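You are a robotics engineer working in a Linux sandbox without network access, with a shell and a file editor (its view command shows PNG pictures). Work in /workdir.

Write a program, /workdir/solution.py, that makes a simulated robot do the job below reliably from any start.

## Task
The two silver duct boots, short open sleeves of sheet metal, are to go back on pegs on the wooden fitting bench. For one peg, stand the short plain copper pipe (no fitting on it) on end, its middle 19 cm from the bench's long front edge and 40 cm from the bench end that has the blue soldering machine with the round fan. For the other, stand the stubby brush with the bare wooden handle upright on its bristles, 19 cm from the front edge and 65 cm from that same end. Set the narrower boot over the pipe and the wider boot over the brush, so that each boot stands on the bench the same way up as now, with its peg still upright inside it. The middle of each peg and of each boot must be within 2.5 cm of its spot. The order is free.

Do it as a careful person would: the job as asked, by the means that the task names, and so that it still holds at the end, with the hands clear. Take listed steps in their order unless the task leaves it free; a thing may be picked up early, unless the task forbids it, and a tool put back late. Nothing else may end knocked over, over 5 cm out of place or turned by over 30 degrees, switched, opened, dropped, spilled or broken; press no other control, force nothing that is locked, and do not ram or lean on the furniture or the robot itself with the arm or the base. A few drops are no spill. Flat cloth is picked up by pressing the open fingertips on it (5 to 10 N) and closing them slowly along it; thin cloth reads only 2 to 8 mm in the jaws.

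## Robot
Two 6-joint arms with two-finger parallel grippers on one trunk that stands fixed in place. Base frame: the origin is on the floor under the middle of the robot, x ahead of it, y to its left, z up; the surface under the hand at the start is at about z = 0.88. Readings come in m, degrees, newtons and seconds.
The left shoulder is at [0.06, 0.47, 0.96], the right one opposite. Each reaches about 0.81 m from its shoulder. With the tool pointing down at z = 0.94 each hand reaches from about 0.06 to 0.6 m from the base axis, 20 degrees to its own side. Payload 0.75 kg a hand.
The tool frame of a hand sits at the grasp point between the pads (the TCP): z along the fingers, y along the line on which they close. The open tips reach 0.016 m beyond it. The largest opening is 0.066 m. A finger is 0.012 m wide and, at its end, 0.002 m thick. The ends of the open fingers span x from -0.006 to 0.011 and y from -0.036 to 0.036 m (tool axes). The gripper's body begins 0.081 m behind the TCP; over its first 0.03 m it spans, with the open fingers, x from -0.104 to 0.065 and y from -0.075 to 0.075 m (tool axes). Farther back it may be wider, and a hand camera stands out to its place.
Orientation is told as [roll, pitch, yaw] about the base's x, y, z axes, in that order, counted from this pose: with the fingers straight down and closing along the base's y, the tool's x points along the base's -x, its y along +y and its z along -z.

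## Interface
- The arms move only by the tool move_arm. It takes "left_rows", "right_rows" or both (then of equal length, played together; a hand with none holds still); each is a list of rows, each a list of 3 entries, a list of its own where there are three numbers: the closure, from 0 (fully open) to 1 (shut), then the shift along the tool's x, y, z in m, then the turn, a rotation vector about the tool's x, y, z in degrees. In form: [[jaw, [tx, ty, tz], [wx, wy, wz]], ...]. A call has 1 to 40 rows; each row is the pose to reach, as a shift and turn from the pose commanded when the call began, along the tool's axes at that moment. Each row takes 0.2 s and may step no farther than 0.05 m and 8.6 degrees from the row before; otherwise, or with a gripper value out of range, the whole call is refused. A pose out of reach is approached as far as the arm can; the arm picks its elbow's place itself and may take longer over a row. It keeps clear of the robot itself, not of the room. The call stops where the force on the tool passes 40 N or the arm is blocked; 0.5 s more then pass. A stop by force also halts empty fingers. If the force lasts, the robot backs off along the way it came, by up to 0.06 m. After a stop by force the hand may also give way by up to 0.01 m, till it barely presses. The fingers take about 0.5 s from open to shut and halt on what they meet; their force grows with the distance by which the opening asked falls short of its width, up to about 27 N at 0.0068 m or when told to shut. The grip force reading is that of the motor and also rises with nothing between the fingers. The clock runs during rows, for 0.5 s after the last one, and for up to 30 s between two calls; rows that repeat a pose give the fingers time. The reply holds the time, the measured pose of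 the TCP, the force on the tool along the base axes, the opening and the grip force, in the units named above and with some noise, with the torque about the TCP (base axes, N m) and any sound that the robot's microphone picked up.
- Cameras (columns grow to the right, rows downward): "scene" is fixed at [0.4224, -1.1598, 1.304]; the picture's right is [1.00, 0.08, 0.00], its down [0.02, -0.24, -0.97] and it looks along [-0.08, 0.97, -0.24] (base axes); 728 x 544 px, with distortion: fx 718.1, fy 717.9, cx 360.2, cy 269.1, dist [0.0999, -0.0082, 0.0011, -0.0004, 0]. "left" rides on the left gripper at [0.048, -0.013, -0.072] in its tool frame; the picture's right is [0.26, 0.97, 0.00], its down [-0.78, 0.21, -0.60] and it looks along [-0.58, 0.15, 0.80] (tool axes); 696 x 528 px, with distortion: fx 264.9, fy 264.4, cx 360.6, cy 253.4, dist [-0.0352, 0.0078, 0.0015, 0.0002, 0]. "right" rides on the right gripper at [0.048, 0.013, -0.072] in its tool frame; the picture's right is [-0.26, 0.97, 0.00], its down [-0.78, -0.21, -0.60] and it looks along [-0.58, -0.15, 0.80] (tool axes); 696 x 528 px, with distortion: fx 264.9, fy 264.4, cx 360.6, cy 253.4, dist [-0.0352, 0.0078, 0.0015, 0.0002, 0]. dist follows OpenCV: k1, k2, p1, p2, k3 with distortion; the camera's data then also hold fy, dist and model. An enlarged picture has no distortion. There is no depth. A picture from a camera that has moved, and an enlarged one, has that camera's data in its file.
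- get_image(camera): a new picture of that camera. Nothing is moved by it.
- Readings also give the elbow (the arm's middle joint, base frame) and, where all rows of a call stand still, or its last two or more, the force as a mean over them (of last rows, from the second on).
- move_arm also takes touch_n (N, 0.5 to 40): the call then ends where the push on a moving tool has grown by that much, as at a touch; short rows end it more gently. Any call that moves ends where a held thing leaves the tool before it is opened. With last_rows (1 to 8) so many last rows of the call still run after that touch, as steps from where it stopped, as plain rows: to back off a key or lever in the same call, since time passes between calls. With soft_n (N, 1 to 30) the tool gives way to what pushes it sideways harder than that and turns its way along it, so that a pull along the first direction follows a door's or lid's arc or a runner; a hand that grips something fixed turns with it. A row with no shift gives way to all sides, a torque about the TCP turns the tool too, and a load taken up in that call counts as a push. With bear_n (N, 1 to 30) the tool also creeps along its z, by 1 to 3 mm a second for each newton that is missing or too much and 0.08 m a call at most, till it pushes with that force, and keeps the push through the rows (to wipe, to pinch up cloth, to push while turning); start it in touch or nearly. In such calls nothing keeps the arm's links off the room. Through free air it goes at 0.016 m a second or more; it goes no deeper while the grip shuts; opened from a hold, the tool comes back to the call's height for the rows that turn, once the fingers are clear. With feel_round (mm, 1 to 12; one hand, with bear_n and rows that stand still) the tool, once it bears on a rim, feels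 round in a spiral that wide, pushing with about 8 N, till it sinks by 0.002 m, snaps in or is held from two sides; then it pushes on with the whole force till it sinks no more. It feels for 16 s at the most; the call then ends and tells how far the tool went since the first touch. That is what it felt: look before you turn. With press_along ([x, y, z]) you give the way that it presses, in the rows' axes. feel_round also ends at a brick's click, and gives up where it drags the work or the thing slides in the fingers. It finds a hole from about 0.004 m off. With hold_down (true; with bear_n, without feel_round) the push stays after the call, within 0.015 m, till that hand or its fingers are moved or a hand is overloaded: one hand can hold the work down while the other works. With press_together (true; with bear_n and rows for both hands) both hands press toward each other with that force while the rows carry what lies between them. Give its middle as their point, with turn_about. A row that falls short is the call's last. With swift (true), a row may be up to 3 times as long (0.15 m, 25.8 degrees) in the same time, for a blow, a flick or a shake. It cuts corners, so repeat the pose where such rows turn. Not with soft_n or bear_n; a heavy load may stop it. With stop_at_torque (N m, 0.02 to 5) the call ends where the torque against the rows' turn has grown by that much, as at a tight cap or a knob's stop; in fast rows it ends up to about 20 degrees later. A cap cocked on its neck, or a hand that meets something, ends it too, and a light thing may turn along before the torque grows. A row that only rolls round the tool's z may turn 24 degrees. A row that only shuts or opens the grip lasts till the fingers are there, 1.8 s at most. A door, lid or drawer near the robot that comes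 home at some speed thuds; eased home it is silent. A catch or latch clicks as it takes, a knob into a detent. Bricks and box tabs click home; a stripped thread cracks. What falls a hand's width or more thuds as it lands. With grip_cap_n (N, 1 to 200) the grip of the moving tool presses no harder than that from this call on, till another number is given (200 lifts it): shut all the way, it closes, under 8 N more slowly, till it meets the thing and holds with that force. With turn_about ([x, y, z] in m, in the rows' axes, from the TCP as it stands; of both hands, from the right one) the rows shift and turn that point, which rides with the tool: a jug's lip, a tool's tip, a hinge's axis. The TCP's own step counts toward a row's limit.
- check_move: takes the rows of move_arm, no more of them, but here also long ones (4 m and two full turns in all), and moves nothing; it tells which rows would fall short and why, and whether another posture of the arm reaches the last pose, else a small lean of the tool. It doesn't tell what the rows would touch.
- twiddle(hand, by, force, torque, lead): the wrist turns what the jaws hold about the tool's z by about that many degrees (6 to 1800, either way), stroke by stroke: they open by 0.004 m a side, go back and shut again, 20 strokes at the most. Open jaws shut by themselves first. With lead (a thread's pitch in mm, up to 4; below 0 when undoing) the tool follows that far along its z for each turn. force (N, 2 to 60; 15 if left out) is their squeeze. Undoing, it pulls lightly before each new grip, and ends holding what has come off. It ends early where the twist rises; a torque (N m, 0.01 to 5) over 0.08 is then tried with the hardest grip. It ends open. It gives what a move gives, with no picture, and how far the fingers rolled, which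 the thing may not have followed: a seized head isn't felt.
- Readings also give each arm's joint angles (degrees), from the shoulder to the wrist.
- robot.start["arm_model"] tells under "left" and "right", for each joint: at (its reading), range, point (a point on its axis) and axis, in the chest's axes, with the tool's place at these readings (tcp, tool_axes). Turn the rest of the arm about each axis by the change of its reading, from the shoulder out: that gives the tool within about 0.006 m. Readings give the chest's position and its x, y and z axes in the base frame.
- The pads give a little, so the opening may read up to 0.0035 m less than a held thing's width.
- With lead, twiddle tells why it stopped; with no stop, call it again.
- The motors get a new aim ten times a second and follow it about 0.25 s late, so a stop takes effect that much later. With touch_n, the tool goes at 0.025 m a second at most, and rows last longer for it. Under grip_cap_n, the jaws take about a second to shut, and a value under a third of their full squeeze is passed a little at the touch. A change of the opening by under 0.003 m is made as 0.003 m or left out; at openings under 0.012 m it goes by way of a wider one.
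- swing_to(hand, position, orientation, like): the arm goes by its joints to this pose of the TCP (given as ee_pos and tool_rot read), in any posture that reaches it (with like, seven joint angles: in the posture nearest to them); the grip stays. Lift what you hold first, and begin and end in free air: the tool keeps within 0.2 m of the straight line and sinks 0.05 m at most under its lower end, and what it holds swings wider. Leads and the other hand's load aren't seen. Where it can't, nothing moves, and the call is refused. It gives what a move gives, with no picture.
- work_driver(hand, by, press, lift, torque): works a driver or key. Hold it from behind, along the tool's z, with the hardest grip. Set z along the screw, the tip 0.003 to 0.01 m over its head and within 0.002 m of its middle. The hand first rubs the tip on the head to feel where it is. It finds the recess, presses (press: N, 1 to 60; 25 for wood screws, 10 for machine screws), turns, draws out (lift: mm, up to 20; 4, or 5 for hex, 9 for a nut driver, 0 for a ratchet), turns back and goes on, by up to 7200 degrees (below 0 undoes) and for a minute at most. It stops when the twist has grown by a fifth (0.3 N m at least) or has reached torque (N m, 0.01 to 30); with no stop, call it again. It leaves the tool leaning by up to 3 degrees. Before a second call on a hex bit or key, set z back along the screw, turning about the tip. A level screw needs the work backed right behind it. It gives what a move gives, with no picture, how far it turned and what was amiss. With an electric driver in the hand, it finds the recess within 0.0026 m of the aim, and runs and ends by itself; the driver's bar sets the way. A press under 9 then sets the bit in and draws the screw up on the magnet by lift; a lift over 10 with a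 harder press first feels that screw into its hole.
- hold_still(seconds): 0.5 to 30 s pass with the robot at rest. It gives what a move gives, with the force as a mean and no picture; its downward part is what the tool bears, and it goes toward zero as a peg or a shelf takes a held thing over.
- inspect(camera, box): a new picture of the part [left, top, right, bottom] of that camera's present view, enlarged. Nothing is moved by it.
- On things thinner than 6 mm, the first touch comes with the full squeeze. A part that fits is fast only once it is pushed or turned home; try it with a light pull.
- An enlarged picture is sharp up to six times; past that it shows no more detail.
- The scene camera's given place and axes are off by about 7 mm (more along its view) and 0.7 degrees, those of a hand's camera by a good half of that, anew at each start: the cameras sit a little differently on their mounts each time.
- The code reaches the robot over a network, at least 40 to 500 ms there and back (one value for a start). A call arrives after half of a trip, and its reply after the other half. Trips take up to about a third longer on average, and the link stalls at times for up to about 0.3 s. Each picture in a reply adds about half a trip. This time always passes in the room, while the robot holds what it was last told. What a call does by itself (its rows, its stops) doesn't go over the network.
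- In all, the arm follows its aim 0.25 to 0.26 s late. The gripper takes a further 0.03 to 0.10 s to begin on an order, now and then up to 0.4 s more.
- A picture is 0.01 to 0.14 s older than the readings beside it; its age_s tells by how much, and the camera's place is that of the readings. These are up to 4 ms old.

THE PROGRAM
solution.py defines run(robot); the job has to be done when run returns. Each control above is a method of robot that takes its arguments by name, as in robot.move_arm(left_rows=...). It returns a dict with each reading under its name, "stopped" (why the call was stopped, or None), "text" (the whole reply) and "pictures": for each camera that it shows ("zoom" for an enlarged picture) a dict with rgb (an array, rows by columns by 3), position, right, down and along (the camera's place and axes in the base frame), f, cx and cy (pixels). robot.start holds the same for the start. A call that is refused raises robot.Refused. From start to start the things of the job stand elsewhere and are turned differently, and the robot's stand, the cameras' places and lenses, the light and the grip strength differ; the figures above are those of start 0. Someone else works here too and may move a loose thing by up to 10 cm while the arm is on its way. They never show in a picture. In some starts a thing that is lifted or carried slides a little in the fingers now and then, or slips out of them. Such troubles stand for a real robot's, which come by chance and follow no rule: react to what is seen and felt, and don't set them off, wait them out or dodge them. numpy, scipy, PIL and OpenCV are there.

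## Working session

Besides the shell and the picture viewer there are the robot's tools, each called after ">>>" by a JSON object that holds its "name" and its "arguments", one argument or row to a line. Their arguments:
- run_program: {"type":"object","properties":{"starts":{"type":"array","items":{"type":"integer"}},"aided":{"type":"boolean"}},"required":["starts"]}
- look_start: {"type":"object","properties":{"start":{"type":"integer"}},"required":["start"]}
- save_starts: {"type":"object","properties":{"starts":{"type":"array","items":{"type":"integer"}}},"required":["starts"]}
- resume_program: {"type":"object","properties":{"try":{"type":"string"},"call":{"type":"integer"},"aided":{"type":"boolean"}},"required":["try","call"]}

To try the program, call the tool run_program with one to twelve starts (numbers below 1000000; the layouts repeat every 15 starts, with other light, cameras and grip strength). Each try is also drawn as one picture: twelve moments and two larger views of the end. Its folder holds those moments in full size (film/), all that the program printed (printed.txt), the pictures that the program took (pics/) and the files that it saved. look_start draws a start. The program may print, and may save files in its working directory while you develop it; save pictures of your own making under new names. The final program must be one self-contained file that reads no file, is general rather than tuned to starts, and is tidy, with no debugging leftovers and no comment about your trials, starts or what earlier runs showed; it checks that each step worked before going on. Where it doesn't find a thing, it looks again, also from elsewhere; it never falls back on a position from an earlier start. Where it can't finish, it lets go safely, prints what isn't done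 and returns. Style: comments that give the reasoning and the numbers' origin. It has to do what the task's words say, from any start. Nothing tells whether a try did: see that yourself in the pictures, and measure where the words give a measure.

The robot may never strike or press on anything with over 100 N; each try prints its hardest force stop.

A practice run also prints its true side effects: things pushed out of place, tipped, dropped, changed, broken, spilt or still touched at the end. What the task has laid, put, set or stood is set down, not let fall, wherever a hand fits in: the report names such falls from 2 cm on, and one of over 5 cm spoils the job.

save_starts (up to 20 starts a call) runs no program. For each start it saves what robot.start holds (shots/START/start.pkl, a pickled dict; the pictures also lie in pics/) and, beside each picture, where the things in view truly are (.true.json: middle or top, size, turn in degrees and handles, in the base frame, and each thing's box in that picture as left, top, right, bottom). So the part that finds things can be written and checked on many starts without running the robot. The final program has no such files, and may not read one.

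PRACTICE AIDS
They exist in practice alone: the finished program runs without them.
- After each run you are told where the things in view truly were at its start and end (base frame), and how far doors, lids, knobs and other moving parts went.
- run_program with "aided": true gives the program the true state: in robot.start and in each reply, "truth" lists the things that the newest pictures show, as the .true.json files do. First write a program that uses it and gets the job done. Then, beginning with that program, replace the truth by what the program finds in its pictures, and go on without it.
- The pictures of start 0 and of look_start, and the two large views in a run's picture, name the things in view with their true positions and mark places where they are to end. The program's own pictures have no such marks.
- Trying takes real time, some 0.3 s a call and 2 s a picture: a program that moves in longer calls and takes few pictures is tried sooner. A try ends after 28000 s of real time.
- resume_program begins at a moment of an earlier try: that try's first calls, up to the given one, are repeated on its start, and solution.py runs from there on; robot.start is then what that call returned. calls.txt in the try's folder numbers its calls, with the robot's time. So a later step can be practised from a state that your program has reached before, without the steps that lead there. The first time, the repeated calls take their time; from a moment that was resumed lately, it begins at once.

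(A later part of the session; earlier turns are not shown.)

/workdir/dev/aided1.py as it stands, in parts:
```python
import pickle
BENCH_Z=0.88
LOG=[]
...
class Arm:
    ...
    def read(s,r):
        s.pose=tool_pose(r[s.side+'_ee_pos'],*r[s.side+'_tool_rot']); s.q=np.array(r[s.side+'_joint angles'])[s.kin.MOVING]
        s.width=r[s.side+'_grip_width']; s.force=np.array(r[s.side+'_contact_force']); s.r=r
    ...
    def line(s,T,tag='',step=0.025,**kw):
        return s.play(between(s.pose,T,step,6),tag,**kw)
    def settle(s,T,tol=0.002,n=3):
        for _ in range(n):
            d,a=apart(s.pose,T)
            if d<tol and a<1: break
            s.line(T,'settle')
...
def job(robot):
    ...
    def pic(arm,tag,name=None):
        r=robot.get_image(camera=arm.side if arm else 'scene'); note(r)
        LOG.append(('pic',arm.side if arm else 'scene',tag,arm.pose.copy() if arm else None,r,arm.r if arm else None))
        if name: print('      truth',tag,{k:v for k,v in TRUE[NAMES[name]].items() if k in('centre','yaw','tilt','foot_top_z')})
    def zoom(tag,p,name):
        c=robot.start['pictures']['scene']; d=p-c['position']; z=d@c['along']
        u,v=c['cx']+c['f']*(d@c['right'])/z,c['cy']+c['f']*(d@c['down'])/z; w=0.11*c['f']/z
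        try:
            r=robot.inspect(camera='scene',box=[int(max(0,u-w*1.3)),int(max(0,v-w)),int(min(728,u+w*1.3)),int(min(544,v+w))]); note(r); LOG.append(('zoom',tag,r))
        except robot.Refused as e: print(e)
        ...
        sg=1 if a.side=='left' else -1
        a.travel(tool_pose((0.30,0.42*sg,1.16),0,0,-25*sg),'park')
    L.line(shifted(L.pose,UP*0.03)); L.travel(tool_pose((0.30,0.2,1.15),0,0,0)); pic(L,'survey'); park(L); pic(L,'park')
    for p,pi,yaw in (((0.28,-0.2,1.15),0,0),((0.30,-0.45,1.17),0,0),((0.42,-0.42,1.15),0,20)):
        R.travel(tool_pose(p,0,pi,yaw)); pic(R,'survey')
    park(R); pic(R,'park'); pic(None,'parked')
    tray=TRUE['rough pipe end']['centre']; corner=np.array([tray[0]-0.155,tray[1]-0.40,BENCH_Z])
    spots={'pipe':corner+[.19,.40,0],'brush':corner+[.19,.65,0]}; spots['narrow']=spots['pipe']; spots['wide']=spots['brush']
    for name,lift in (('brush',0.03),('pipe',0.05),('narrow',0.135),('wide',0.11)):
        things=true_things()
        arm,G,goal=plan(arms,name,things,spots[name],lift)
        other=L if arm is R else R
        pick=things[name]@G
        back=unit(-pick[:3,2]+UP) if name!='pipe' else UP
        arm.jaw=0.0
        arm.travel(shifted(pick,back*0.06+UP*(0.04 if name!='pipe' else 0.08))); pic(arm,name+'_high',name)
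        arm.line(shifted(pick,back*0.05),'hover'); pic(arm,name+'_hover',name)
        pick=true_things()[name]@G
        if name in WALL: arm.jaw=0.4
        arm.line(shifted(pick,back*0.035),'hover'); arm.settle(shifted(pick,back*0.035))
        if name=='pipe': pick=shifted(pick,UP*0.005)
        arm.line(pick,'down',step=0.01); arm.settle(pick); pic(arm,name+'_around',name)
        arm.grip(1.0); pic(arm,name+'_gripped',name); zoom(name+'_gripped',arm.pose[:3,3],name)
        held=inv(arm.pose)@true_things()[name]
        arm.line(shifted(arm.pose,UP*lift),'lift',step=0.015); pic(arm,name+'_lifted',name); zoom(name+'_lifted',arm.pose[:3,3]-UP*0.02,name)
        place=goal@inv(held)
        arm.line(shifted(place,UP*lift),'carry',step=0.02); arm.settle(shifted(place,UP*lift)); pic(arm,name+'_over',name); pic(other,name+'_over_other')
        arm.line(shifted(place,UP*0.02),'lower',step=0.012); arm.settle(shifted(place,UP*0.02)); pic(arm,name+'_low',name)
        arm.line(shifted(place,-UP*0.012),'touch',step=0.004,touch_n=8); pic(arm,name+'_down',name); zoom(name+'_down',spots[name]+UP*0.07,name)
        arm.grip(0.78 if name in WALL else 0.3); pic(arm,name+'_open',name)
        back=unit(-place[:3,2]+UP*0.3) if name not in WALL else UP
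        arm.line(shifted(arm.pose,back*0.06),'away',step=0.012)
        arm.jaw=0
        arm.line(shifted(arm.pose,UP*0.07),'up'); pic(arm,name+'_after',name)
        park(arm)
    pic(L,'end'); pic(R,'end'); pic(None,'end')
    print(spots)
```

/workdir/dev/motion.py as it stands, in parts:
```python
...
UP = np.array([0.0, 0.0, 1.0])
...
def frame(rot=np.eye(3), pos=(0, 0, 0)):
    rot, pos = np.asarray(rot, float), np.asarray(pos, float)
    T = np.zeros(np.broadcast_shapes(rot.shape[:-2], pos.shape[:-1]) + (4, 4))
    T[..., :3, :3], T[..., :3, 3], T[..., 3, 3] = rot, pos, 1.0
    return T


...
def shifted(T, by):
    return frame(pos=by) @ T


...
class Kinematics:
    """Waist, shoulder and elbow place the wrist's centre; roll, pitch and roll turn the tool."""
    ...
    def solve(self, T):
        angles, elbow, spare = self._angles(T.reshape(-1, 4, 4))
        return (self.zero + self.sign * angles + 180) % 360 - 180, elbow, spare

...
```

View /tmp/s1.png

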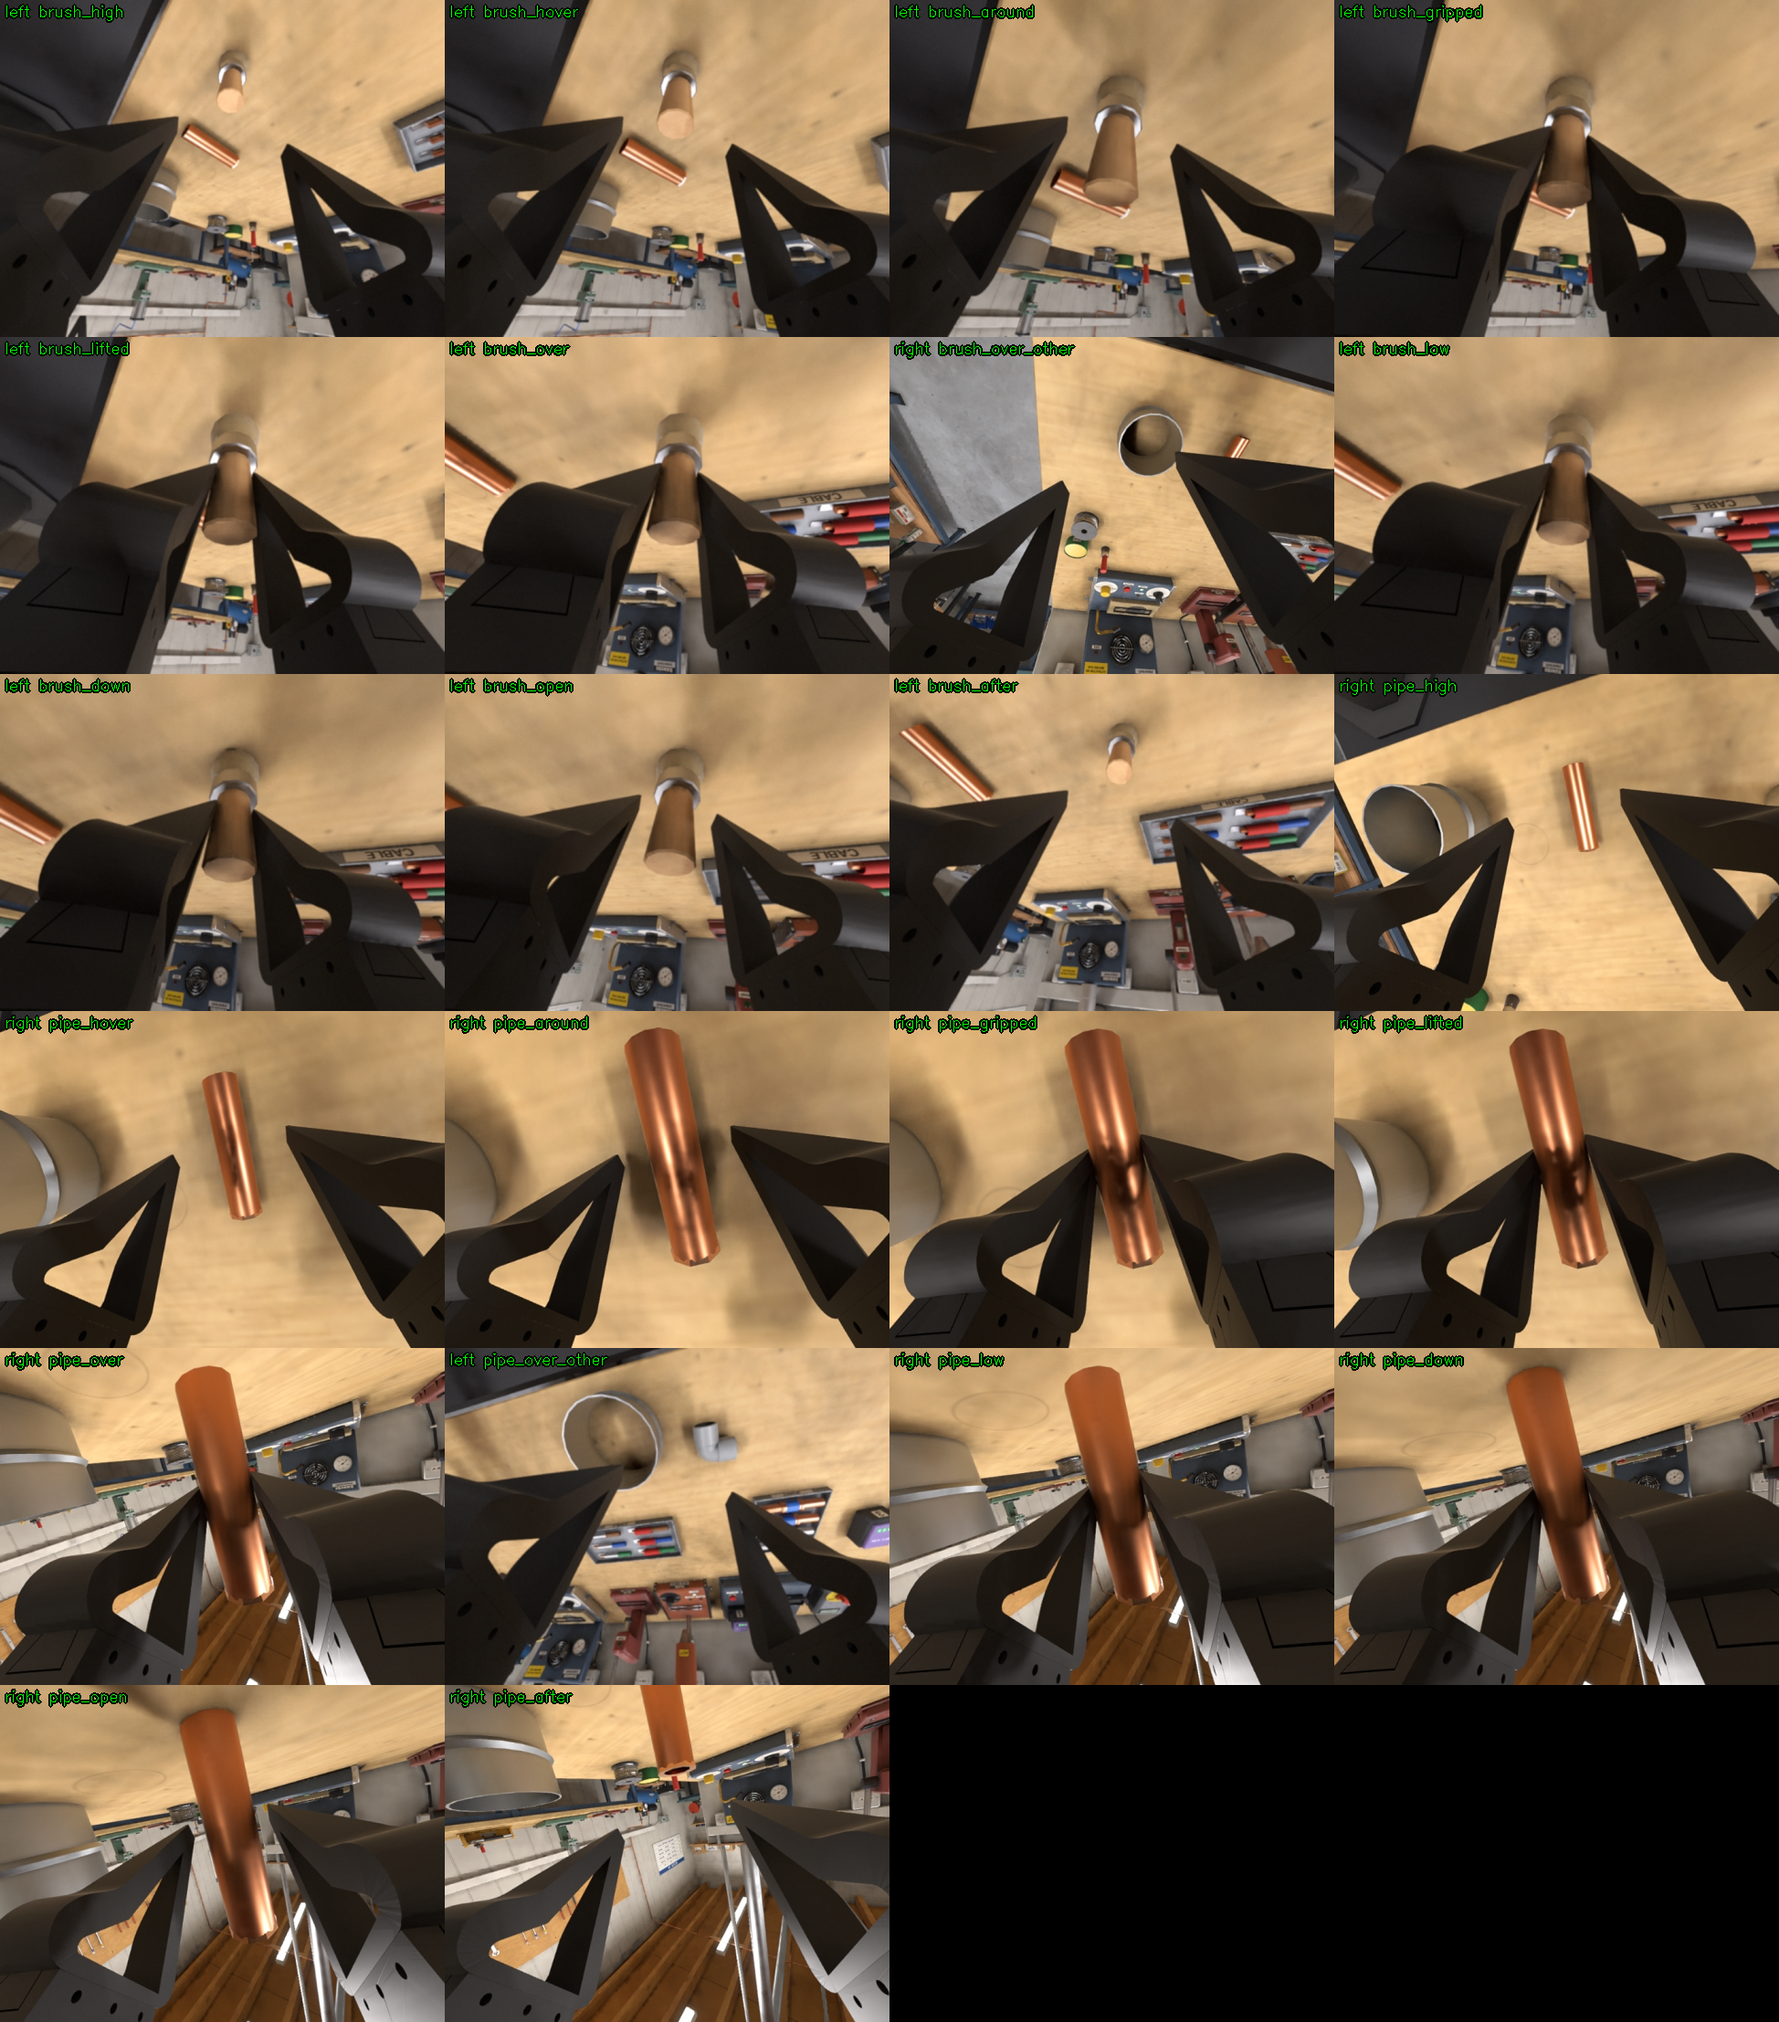

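View /tmp/s.png

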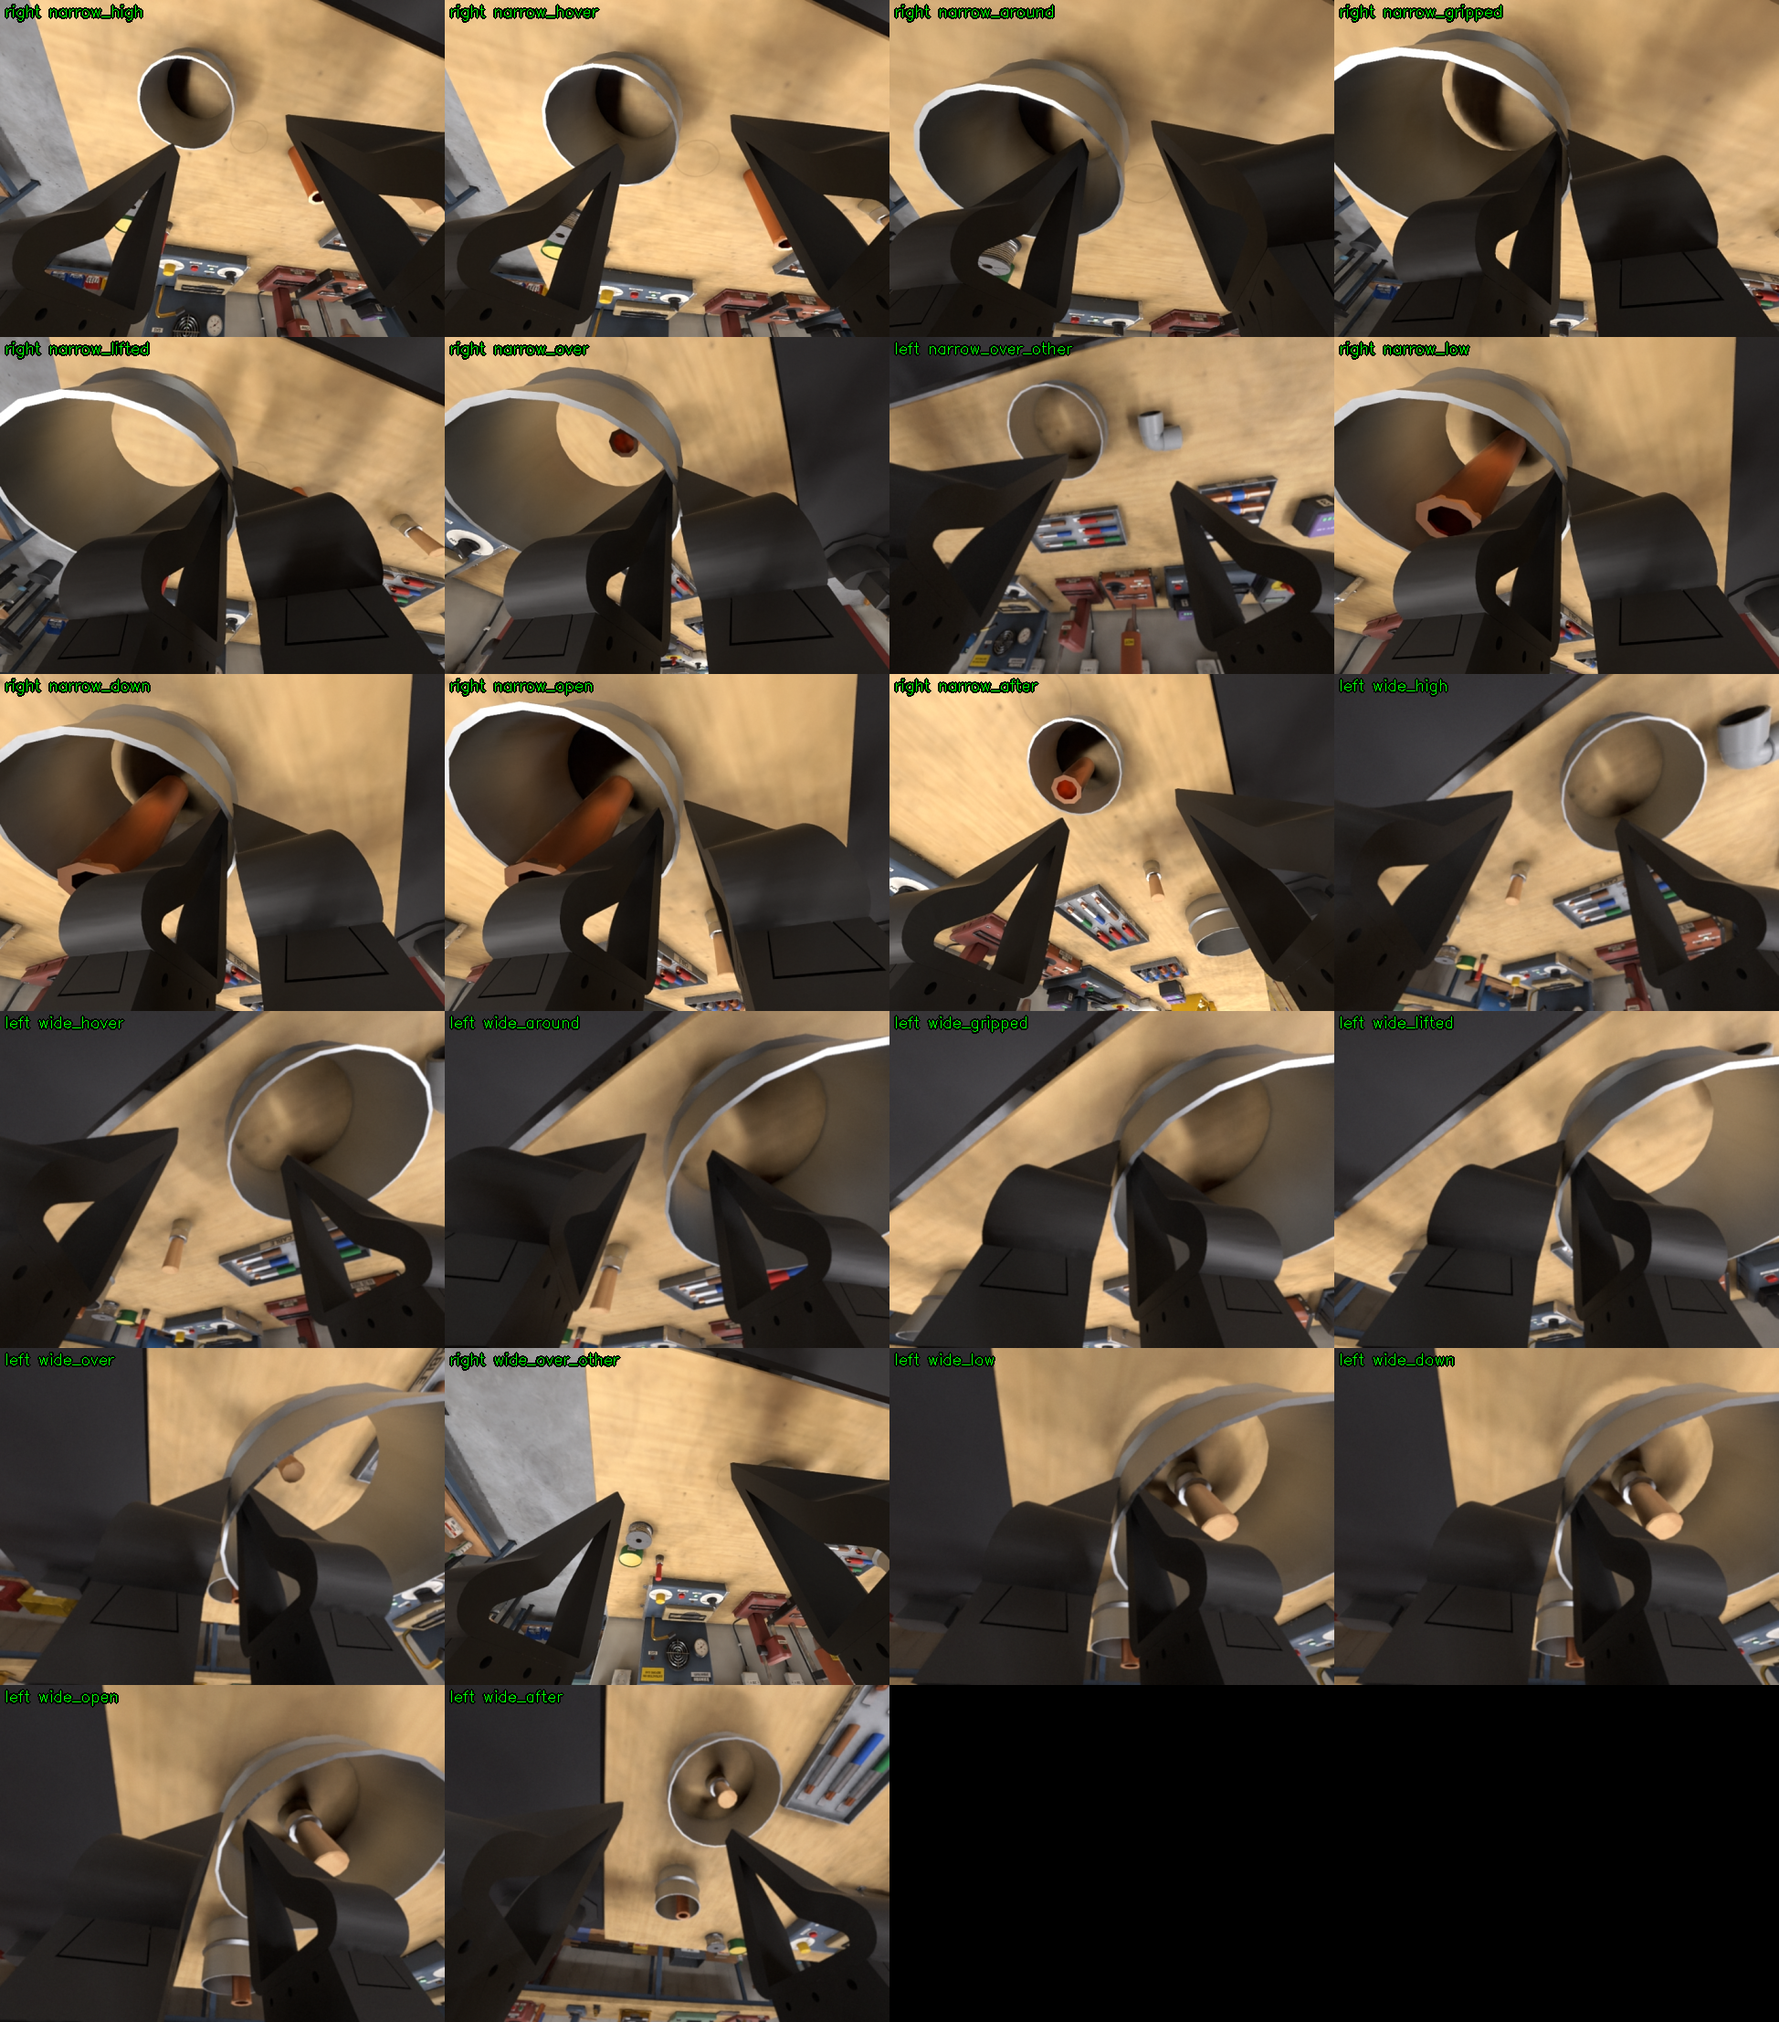

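```bash
cd /workdir; cat > /tmp/t.py <<'EOF'
import sys; sys.path.insert(0,'/workdir/dev')
from motion import *
import pickle
L=pickle.load(open('/workdir/runs/004_start1/log.pkl','rb'))
s=L[0][1]
chest=frame(np.array(s['chest axes']).T,s['chest position'])
np.set_printoptions(precision=1,suppress=True,linewidth=200,sign=' ')
for h in ['right']:
    K=Kinematics(s['arm_model'][h],chest); q0=np.array(s[h+'_joint angles'])[K.MOVING]
    for e in L:
        if e[0]=='move' and e[1]==h:
            r=e[4]; q=np.array(r[h+'_joint angles'])[K.MOVING]
            print(f'{e[2]:8s}',q-q0,' lag',q-K.solve(e[3])[0][0,0]); q0=q
            if r['stopped']: break
EOF
python3 /tmp/t.py
python3 - <<'EOF'
s=open('/workdir/dev/aided1.py').read()
s=s.replace("import pickle\n","import pickle,builtins\nOUT=open('out.txt','w')\ndef print(*a): builtins.print(*a,file=OUT,flush=True)\n")
s=s.replace("arm.line(shifted(place,UP*0.02),'lower',step=0.012); arm.settle(shifted(place,UP*0.02)); pic(arm,name+'_low',name)","arm.line(shifted(place,UP*0.03),'lower',step=0.012); arm.line(shifted(place,UP*0.012),'lower',step=0.006); pic(arm,name+'_low',name)")
s=s.replace("arm.line(shifted(place,-UP*0.012),'touch',step=0.004,touch_n=8)","arm.line(shifted(place,-UP*0.015),'touch',step=0.004,touch_n=6)")
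s=s.replace("arm.settle(shifted(place,UP*lift)); pic(arm,name+'_over',name); pic(other,name+'_over_other')","pic(arm,name+'_over',name)")
s=s.replace("('brush',0.03),('pipe',0.05),('narrow',0.135),('wide',0.11)","('brush',0.05),('pipe',0.06),('narrow',0.145),('wide',0.12)")
s=s.replace("arm.line(shifted(pick,back*0.035),'hover'); arm.settle(shifted(pick,back*0.035))","arm.line(shifted(pick,back*0.035),'hover')")
s=s.replace("; zoom(name+'_gripped',arm.pose[:3,3],name)","")
open('/workdir/dev/aided1.py','w').write(s)
EOF
cat dev/motion.py dev/aided1.py > solution.py
```

```text
travel   [ 1.1 -1.3  1.   0.1  0.3  1.2]  lag [-0.4  1.3 -0.5  0.1 -0.2 -0.3]
travel   [-46.7 -20.7  16.2   0.8   3.7 -46.7]  lag [-0.1  0.7 -0.4  0.4 -0.1 -0. ]
travel   [  3.6  20.8 -17.5  -0.5  -3.1 -16. ]  lag [-0.6 -0.9  1.2  0.7 -0.1 -0.1]
park     [  4.2 -18.7  18.6  -0.5   0.3  -1.4]  lag [-1.   1.  -0.5  0.7 -0.1 -0.5]
travel   [ 25.9  40.2 -23.1  15.    1.9  53.7]  lag [-0.3 -0.8  0.9 -0.3 -0.4 -0.3]
hover    [  0.    4.3  10.1   0.1 -13.6  -3.9]  lag [ 0.1 -0.4 -0.7 -0.1  0.4  0.1]
hover    [-0.3  0.5  3.1  0.  -3.4 -1.2]  lag [ 0.1 -0.5 -0.4  0.1  0.2 -0.1]
down     [-0.2  2.1  2.4  0.  -4.1 -0.8]  lag [ 0.  -0.5 -0.6  0.3  0.4  0.1]
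grip     [ 0.   0.1  0.2 -0.1 -0.2  0. ]  lag [ 0.  -0.4 -0.4  0.2  0.2  0.1]
lift     [ 0.  -1.  -3.7  0.   6.9  1.8]  lag [-0.   1.7  0.7  0.1 -0.6 -0.1]
carry    [ 29.1 -12.1  21.7 -80.7 -13.4  84.2]  lag [-0.1 -0.7 -0.1  0.4 -0.5 -0.2]
settle   [ 0.   2.6  0.  -0.1  0.3  0.4]  lag [-0.1 -0.5 -0.5 -0.  -0.1  0. ]
settle   [ 0.   0.1  0.4  0.3 -0.1  0. ]  lag [-0.1 -0.1 -0.5 -0.2  0.3  0.2]
lower    [ 0.   2.2  1.9  0.  -2.3  3.8]  lag [-0.  -0.6 -0.5  0.3  0.4 -0.3]
touch    [ 0.   3.3  1.1 -2.  -1.7  4.3]  lag [-0.  -1.3 -0.7 -0.4  0.6 -1.1]
```

>>> {"name": "run_program", "arguments": {
  "starts": [0,2,3,6,7,9,11,13],
  "aided": true
}}

```text
start 0: the program ran to its end; ended at 147 s after 127 calls; force stops 0; side effects: none; picture: runs/005_start0/film.png
truly, at the start (base frame, m): rough pipe end middle [0.405, -0.18, 0.893], turned 90.0 degrees; fitting bench top [0.38, 0.7, 0.88], turned 90.0 degrees; paste brush middle [0.338, -0.098, 0.922], turned 1.0 degrees; hundred millimetre duct collar middle [0.489, -0.27, 0.925], turned 87.0 degrees; hundred and fifty millimetre duct collar middle [0.417, 0.247, 0.925], turned 121.0 degrees; lugged cable middle [0.605, 0.138, 0.891], turned -90.0 degrees; sleeved cable middle [0.605, 0.282, 0.891], turned -90.0 degrees; lugged cable middle [0.65, 0.138, 0.891], turned -90.0 degrees; cable tray middle [0.65, 0.21, 0.89], turned -90.0 degrees; forty millimetre plastic elbow middle [0.4, 0.48, 0.902], turned 90.0 degrees; sleeved cable middle [0.65, 0.282, 0.891], turned -90.0 degrees; lugged cable middle [0.695, 0.138, 0.891], turned -90.0 degrees; sleeved cable middle [0.695, 0.282, 0.891], turned -90.0 degrees
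truly, at the end (base frame, m): rough pipe end middle [0.441, -0.179, 0.935], turned 30.0 degrees; fitting bench top [0.38, 0.7, 0.88], turned 90.0 degrees; paste brush middle [0.448, 0.068, 0.922], turned 48.0 degrees; hundred millimetre duct collar middle [0.441, -0.179, 0.925], turned 127.0 degrees; hundred and fifty millimetre duct collar middle [0.437, 0.069, 0.925], turned 86.0 degrees; forty millimetre plastic elbow middle [0.4, 0.48, 0.902], turned 90.0 degrees; sleeved cable middle [0.605, 0.282, 0.891], turned -90.0 degrees; solder reel middle [0.65, -0.46, 0.9], turned 90.0 degrees; press joint middle [0.581, 0.65, 0.898], turned -89.0 degrees

start 2: the program ran to its end; ended at 177 s after 124 calls; force stops 0; side effects: none; picture: runs/005_start2/film.png
truly, at the start (base frame, m): rough pipe end middle [0.355, -0.18, 0.893], turned 90.0 degrees; paste brush middle [0.284, -0.074, 0.922], turned 108.0 degrees; hundred millimetre duct collar middle [0.308, -0.389, 0.925], turned 31.0 degrees; hundred and fifty millimetre duct collar middle [0.307, 0.238, 0.925], turned -99.0 degrees; lugged cable middle [0.555, 0.138, 0.891], turned -90.0 degrees; lugged cable middle [0.6, 0.138, 0.891], turned -90.0 degrees; solder reel middle [0.6, -0.46, 0.9], turned 90.0 degrees; sleeved cable middle [0.555, 0.282, 0.891], turned -90.0 degrees; cable tray middle [0.6, 0.21, 0.89], turned -90.0 degrees; lugged cable middle [0.645, 0.138, 0.891], turned -90.0 degrees; sleeved cable middle [0.6, 0.282, 0.891], turned -90.0 degrees; flux brush middle [0.71, -0.39, 0.92], turned 90.0 degrees; forty millimetre plastic elbow middle [0.35, 0.48, 0.902], turned 90.0 degrees
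truly, at the end (base frame, m): rough pipe end middle [0.395, -0.176, 0.935], turned 63.0 degrees; fitting bench top [0.33, 0.7, 0.88], turned 90.0 degrees; paste brush middle [0.388, 0.071, 0.922], turned 107.0 degrees; hundred millimetre duct collar middle [0.389, -0.184, 0.925], turned 76.0 degrees; hundred and fifty millimetre duct collar middle [0.39, 0.066, 0.925], turned -113.0 degrees; forty millimetre plastic elbow middle [0.35, 0.48, 0.902], turned 90.0 degrees; sleeved cable middle [0.555, 0.282, 0.891], turned -90.0 degrees; solder reel middle [0.6, -0.46, 0.9], turned 90.0 degrees; press joint middle [0.531, 0.65, 0.898], turned -89.0 degrees; sleeved cable middle [0.6, 0.282, 0.891], turned -90.0 degrees; press joint middle [0.577, 0.65, 0.898], turned -91.0 degrees

start 3: the program ran to its end; ended at 124 s after 125 calls; force stops 0; side effects: none; picture: runs/005_start3/film.png
truly, at the start (base frame, m): rough pipe end middle [0.405, -0.18, 0.893], turned 90.0 degrees; fitting bench top [0.38, 0.7, 0.88], turned 90.0 degrees; paste brush middle [0.382, -0.116, 0.922], turned -106.0 degrees; hundred millimetre duct collar middle [0.489, -0.385, 0.925], turned -141.0 degrees; hundred and fifty millimetre duct collar middle [0.38, 0.194, 0.925], turned 8.0 degrees; lugged cable middle [0.605, 0.138, 0.891], turned -90.0 degrees; lugged cable middle [0.65, 0.138, 0.891], turned -90.0 degrees; sleeved cable middle [0.605, 0.282, 0.891], turned -90.0 degrees; cable tray middle [0.65, 0.21, 0.89], turned -90.0 degrees; forty millimetre plastic elbow middle [0.4, 0.48, 0.902], turned 90.0 degrees
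truly, at the end (base frame, m): rough pipe end middle [0.437, -0.163, 0.935], turned 18.0 degrees; fitting bench top [0.38, 0.7, 0.88], turned 90.0 degrees; paste brush middle [0.442, 0.068, 0.922], turned -90.0 degrees; hundred millimetre duct collar middle [0.442, -0.178, 0.925], turned -127.0 degrees; hundred and fifty millimetre duct collar middle [0.438, 0.068, 0.925], turned -6.0 degrees; forty millimetre plastic elbow middle [0.4, 0.48, 0.902], turned 90.0 degrees; sleeved cable middle [0.605, 0.282, 0.891], turned -90.0 degrees; solder reel middle [0.65, -0.46, 0.9], turned 90.0 degrees; press joint middle [0.581, 0.65, 0.898], turned -89.0 degrees
truly, parts that move: hearth gas knob turns from 0 (shut) to 180 (open) degrees: 0 at the start, 0 to 0 on the way, 0 at the end; spark button slides from 0 (shut) to 4 (open) mm: -0 at the start, -0 to -0 on the way, -0 at the end

start 6: the program ran to its end; ended at 163 s after 127 calls; force stops 0; side effects: none; picture: runs/005_start6/film.png
truly, at the start (base frame, m): rough pipe end middle [0.355, -0.13, 0.893], turned 90.0 degrees; paste brush middle [0.291, -0.053, 0.922], turned 74.0 degrees; hundred millimetre duct collar middle [0.256, -0.253, 0.925], turned -16.0 degrees; hundred and fifty millimetre duct collar middle [0.352, 0.266, 0.925], turned 123.0 degrees; lugged cable middle [0.555, 0.188, 0.891], turned -90.0 degrees; lugged cable middle [0.6, 0.188, 0.891], turned -90.0 degrees; sleeved cable middle [0.555, 0.332, 0.891], turned -90.0 degrees; cable tray middle [0.6, 0.26, 0.89], turned -90.0 degrees; lugged cable middle [0.645, 0.188, 0.891], turned -90.0 degrees
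truly, at the end (base frame, m): rough pipe end middle [0.393, -0.127, 0.935], turned 55.0 degrees; fitting bench top [0.33, 0.75, 0.88], turned 90.0 degrees; paste brush middle [0.389, 0.12, 0.922], turned 71.0 degrees; hundred millimetre duct collar middle [0.386, -0.134, 0.925], turned 27.0 degrees; hundred and fifty millimetre duct collar middle [0.391, 0.12, 0.925], turned 84.0 degrees; forty millimetre plastic elbow middle [0.35, 0.53, 0.902], turned 90.0 degrees; sleeved cable middle [0.555, 0.332, 0.891], turned -90.0 degrees; solder reel middle [0.6, -0.41, 0.9], turned 90.0 degrees; sleeved cable middle [0.6, 0.332, 0.891], turned -90.0 degrees; lugged cable middle [0.555, 0.188, 0.891], turned -90.0 degrees; cable tray middle [0.6, 0.26, 0.89], turned -90.0 degrees; sleeved cable middle [0.645, 0.332, 0.891], turned -90.0 degrees; press joint middle [0.531, 0.7, 0.898], turned -89.0 degrees

start 7: the program ran to its end; ended at 133 s after 129 calls; force stops 0; side effects: none; picture: runs/005_start7/film.png
truly, at the start (base frame, m): rough pipe end middle [0.355, -0.23, 0.893], turned 90.0 degrees; fitting bench top [0.33, 0.65, 0.88], turned 90.0 degrees; paste brush middle [0.303, -0.065, 0.922], turned -50.0 degrees; hundred millimetre duct collar middle [0.345, -0.434, 0.925], turned 53.0 degrees; hundred and fifty millimetre duct collar middle [0.262, 0.211, 0.925], turned -1.0 degrees; lugged cable middle [0.555, 0.088, 0.891], turned -90.0 degrees; lugged cable middle [0.6, 0.088, 0.891], turned -90.0 degrees; cable tray middle [0.6, 0.16, 0.89], turned -90.0 degrees; sleeved cable middle [0.555, 0.232, 0.891], turned -90.0 degrees; lugged cable middle [0.645, 0.088, 0.891], turned -90.0 degrees; sleeved cable middle [0.6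, 0.232, 0.891], turned -90.0 degrees; forty millimetre plastic elbow middle [0.35, 0.43, 0.902], turned 90.0 degrees
truly, at the end (base frame, m): rough pipe end middle [0.386, -0.216, 0.935], turned 71.0 degrees; fitting bench top [0.33, 0.65, 0.88], turned 90.0 degrees; paste brush middle [0.393, 0.022, 0.922], turned -33.0 degrees; hundred millimetre duct collar middle [0.386, -0.23, 0.925], turned 134.0 degrees; hundred and fifty millimetre duct collar middle [0.389, 0.023, 0.925], turned -51.0 degrees; forty millimetre plastic elbow middle [0.35, 0.43, 0.902], turned 90.0 degrees; press joint middle [0.531, 0.6, 0.898], turned -89.0 degrees; sleeved cable middle [0.555, 0.232, 0.891], turned -90.0 degrees; solder reel middle [0.6, -0.51, 0.9], turned 90.0 degrees; press joint middle [0.577, 0.6, 0.898], turned -91.0 degrees; sleeved cable middle [0.6, 0.232, 0.891], turned -90.0 degrees; joint tray middle [0.6, 0.6, 0.89], turned -90.0 degrees; press joint middle [0.623, 0.6, 0.898], turned -91.0 degrees

start 9: the program ran to its end; ended at 135 s after 124 calls; force stops 2, the hardest at 43 N; side effects: none; picture: runs/005_start9/film.png
truly, at the start (base frame, m): rough pipe end middle [0.405, -0.23, 0.893], turned 90.0 degrees; fitting bench top [0.38, 0.65, 0.88], turned 90.0 degrees; paste brush middle [0.357, -0.174, 0.922], turned 55.0 degrees; hundred millimetre duct collar middle [0.42, -0.332, 0.925], turned 126.0 degrees; hundred and fifty millimetre duct collar middle [0.389, 0.219, 0.925], turned -135.0 degrees; solder reel middle [0.65, -0.51, 0.9], turned 90.0 degrees; lugged cable middle [0.605, 0.088, 0.891], turned -90.0 degrees; sleeved cable middle [0.605, 0.232, 0.891], turned -90.0 degrees; forty millimetre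 plastic elbow middle [0.4, 0.43, 0.902], turned 90.0 degrees; lugged cable middle [0.65, 0.088, 0.891], turned -90.0 degrees; flux brush middle [0.76, -0.44, 0.92], turned 90.0 degrees; cable tray middle [0.65, 0.16, 0.89], turned -90.0 degrees
truly, at the end (base frame, m): rough pipe end middle [0.441, -0.221, 0.935], turned 19.0 degrees; fitting bench top [0.38, 0.65, 0.88], turned 90.0 degrees; paste brush middle [0.438, 0.019, 0.922], turned 52.0 degrees; hundred millimetre duct collar middle [0.437, -0.231, 0.925], turned -168.0 degrees; hundred and fifty millimetre duct collar middle [0.44, 0.016, 0.925], turned -170.0 degrees; forty millimetre plastic elbow middle [0.4, 0.43, 0.902], turned 90.0 degrees; sleeved cable middle [0.605, 0.232, 0.891], turned -90.0 degrees

start 11: the program ran to its end; ended at 122 s after 127 calls; force stops 0; side effects: none; picture: runs/005_start11/film.png
truly, at the start (base frame, m): rough pipe end middle [0.405, -0.18, 0.893], turned 90.0 degrees; paste brush middle [0.39, -0.102, 0.922], turned 118.0 degrees; hundred millimetre duct collar middle [0.336, -0.298, 0.925], turned -14.0 degrees; hundred and fifty millimetre duct collar middle [0.443, 0.313, 0.925], turned 143.0 degrees; lugged cable middle [0.605, 0.138, 0.891], turned -90.0 degrees; solder reel middle [0.65, -0.46, 0.9], turned 90.0 degrees; lugged cable middle [0.65, 0.138, 0.891], turned -90.0 degrees; sleeved cable middle [0.605, 0.282, 0.891], turned -90.0 degrees; cable tray middle [0.65, 0.21, 0.89], turned -90.0 degrees; forty millimetre plastic elbow middle [0.4, 0.48, 0.902], turned 90.0 degrees
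truly, at the end (base frame, m): rough pipe end middle [0.439, -0.179, 0.935], turned 32.0 degrees; fitting bench top [0.38, 0.7, 0.88], turned 90.0 degrees; paste brush middle [0.44, 0.075, 0.922], turned 116.0 degrees; hundred millimetre duct collar middle [0.441, -0.179, 0.925], turned -4.0 degrees; hundred and fifty millimetre duct collar middle [0.44, 0.063, 0.925], turned 86.0 degrees; forty millimetre plastic elbow middle [0.4, 0.48, 0.902], turned 90.0 degrees; sleeved cable middle [0.605, 0.282, 0.891], turned -90.0 degrees; solder reel middle [0.65, -0.46, 0.9], turned 90.0 degrees; press joint middle [0.581, 0.65, 0.898], turned -89.0 degrees

start 13: the program ran to its end; ended at 132 s after 123 calls; force stops 0; side effects: none; picture: runs/005_start13/film.png
truly, at the start (base frame, m): rough pipe end middle [0.405, -0.18, 0.893], turned 90.0 degrees; fitting bench top [0.38, 0.7, 0.88], turned 90.0 degrees; paste brush middle [0.359, -0.063, 0.922], turned 85.0 degrees; hundred millimetre duct collar middle [0.438, -0.375, 0.925], turned -22.0 degrees; hundred and fifty millimetre duct collar middle [0.351, 0.301, 0.925], turned 127.0 degrees; lugged cable middle [0.605, 0.138, 0.891], turned -90.0 degrees; lugged cable middle [0.65, 0.138, 0.891], turned -90.0 degrees; sleeved cable middle [0.605, 0.282, 0.891], turned -90.0 degrees; cable tray middle [0.65, 0.21, 0.89], turned -90.0 degrees; lugged cable middle [0.695, 0.138, 0.891], turned -90.0 degrees
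truly, at the end (base frame, m): rough pipe end middle [0.41, -0.165, 0.893], turned 92.0 degrees; fitting bench top [0.38, 0.7, 0.88], turned 90.0 degrees; paste brush middle [0.437, 0.069, 0.922], turned 84.0 degrees; hundred millimetre duct collar middle [0.437, -0.162, 0.937], turned 43.0 degrees; hundred and fifty millimetre duct collar middle [0.438, 0.071, 0.925], turned 84.0 degrees; forty millimetre plastic elbow middle [0.4, 0.48, 0.902], turned 90.0 degrees; sleeved cable middle [0.605, 0.282, 0.891], turned -90.0 degrees; solder reel middle [0.65, -0.46, 0.9], turned 90.0 degrees; press joint middle [0.581, 0.65, 0.898], turned -89.0 degrees
```

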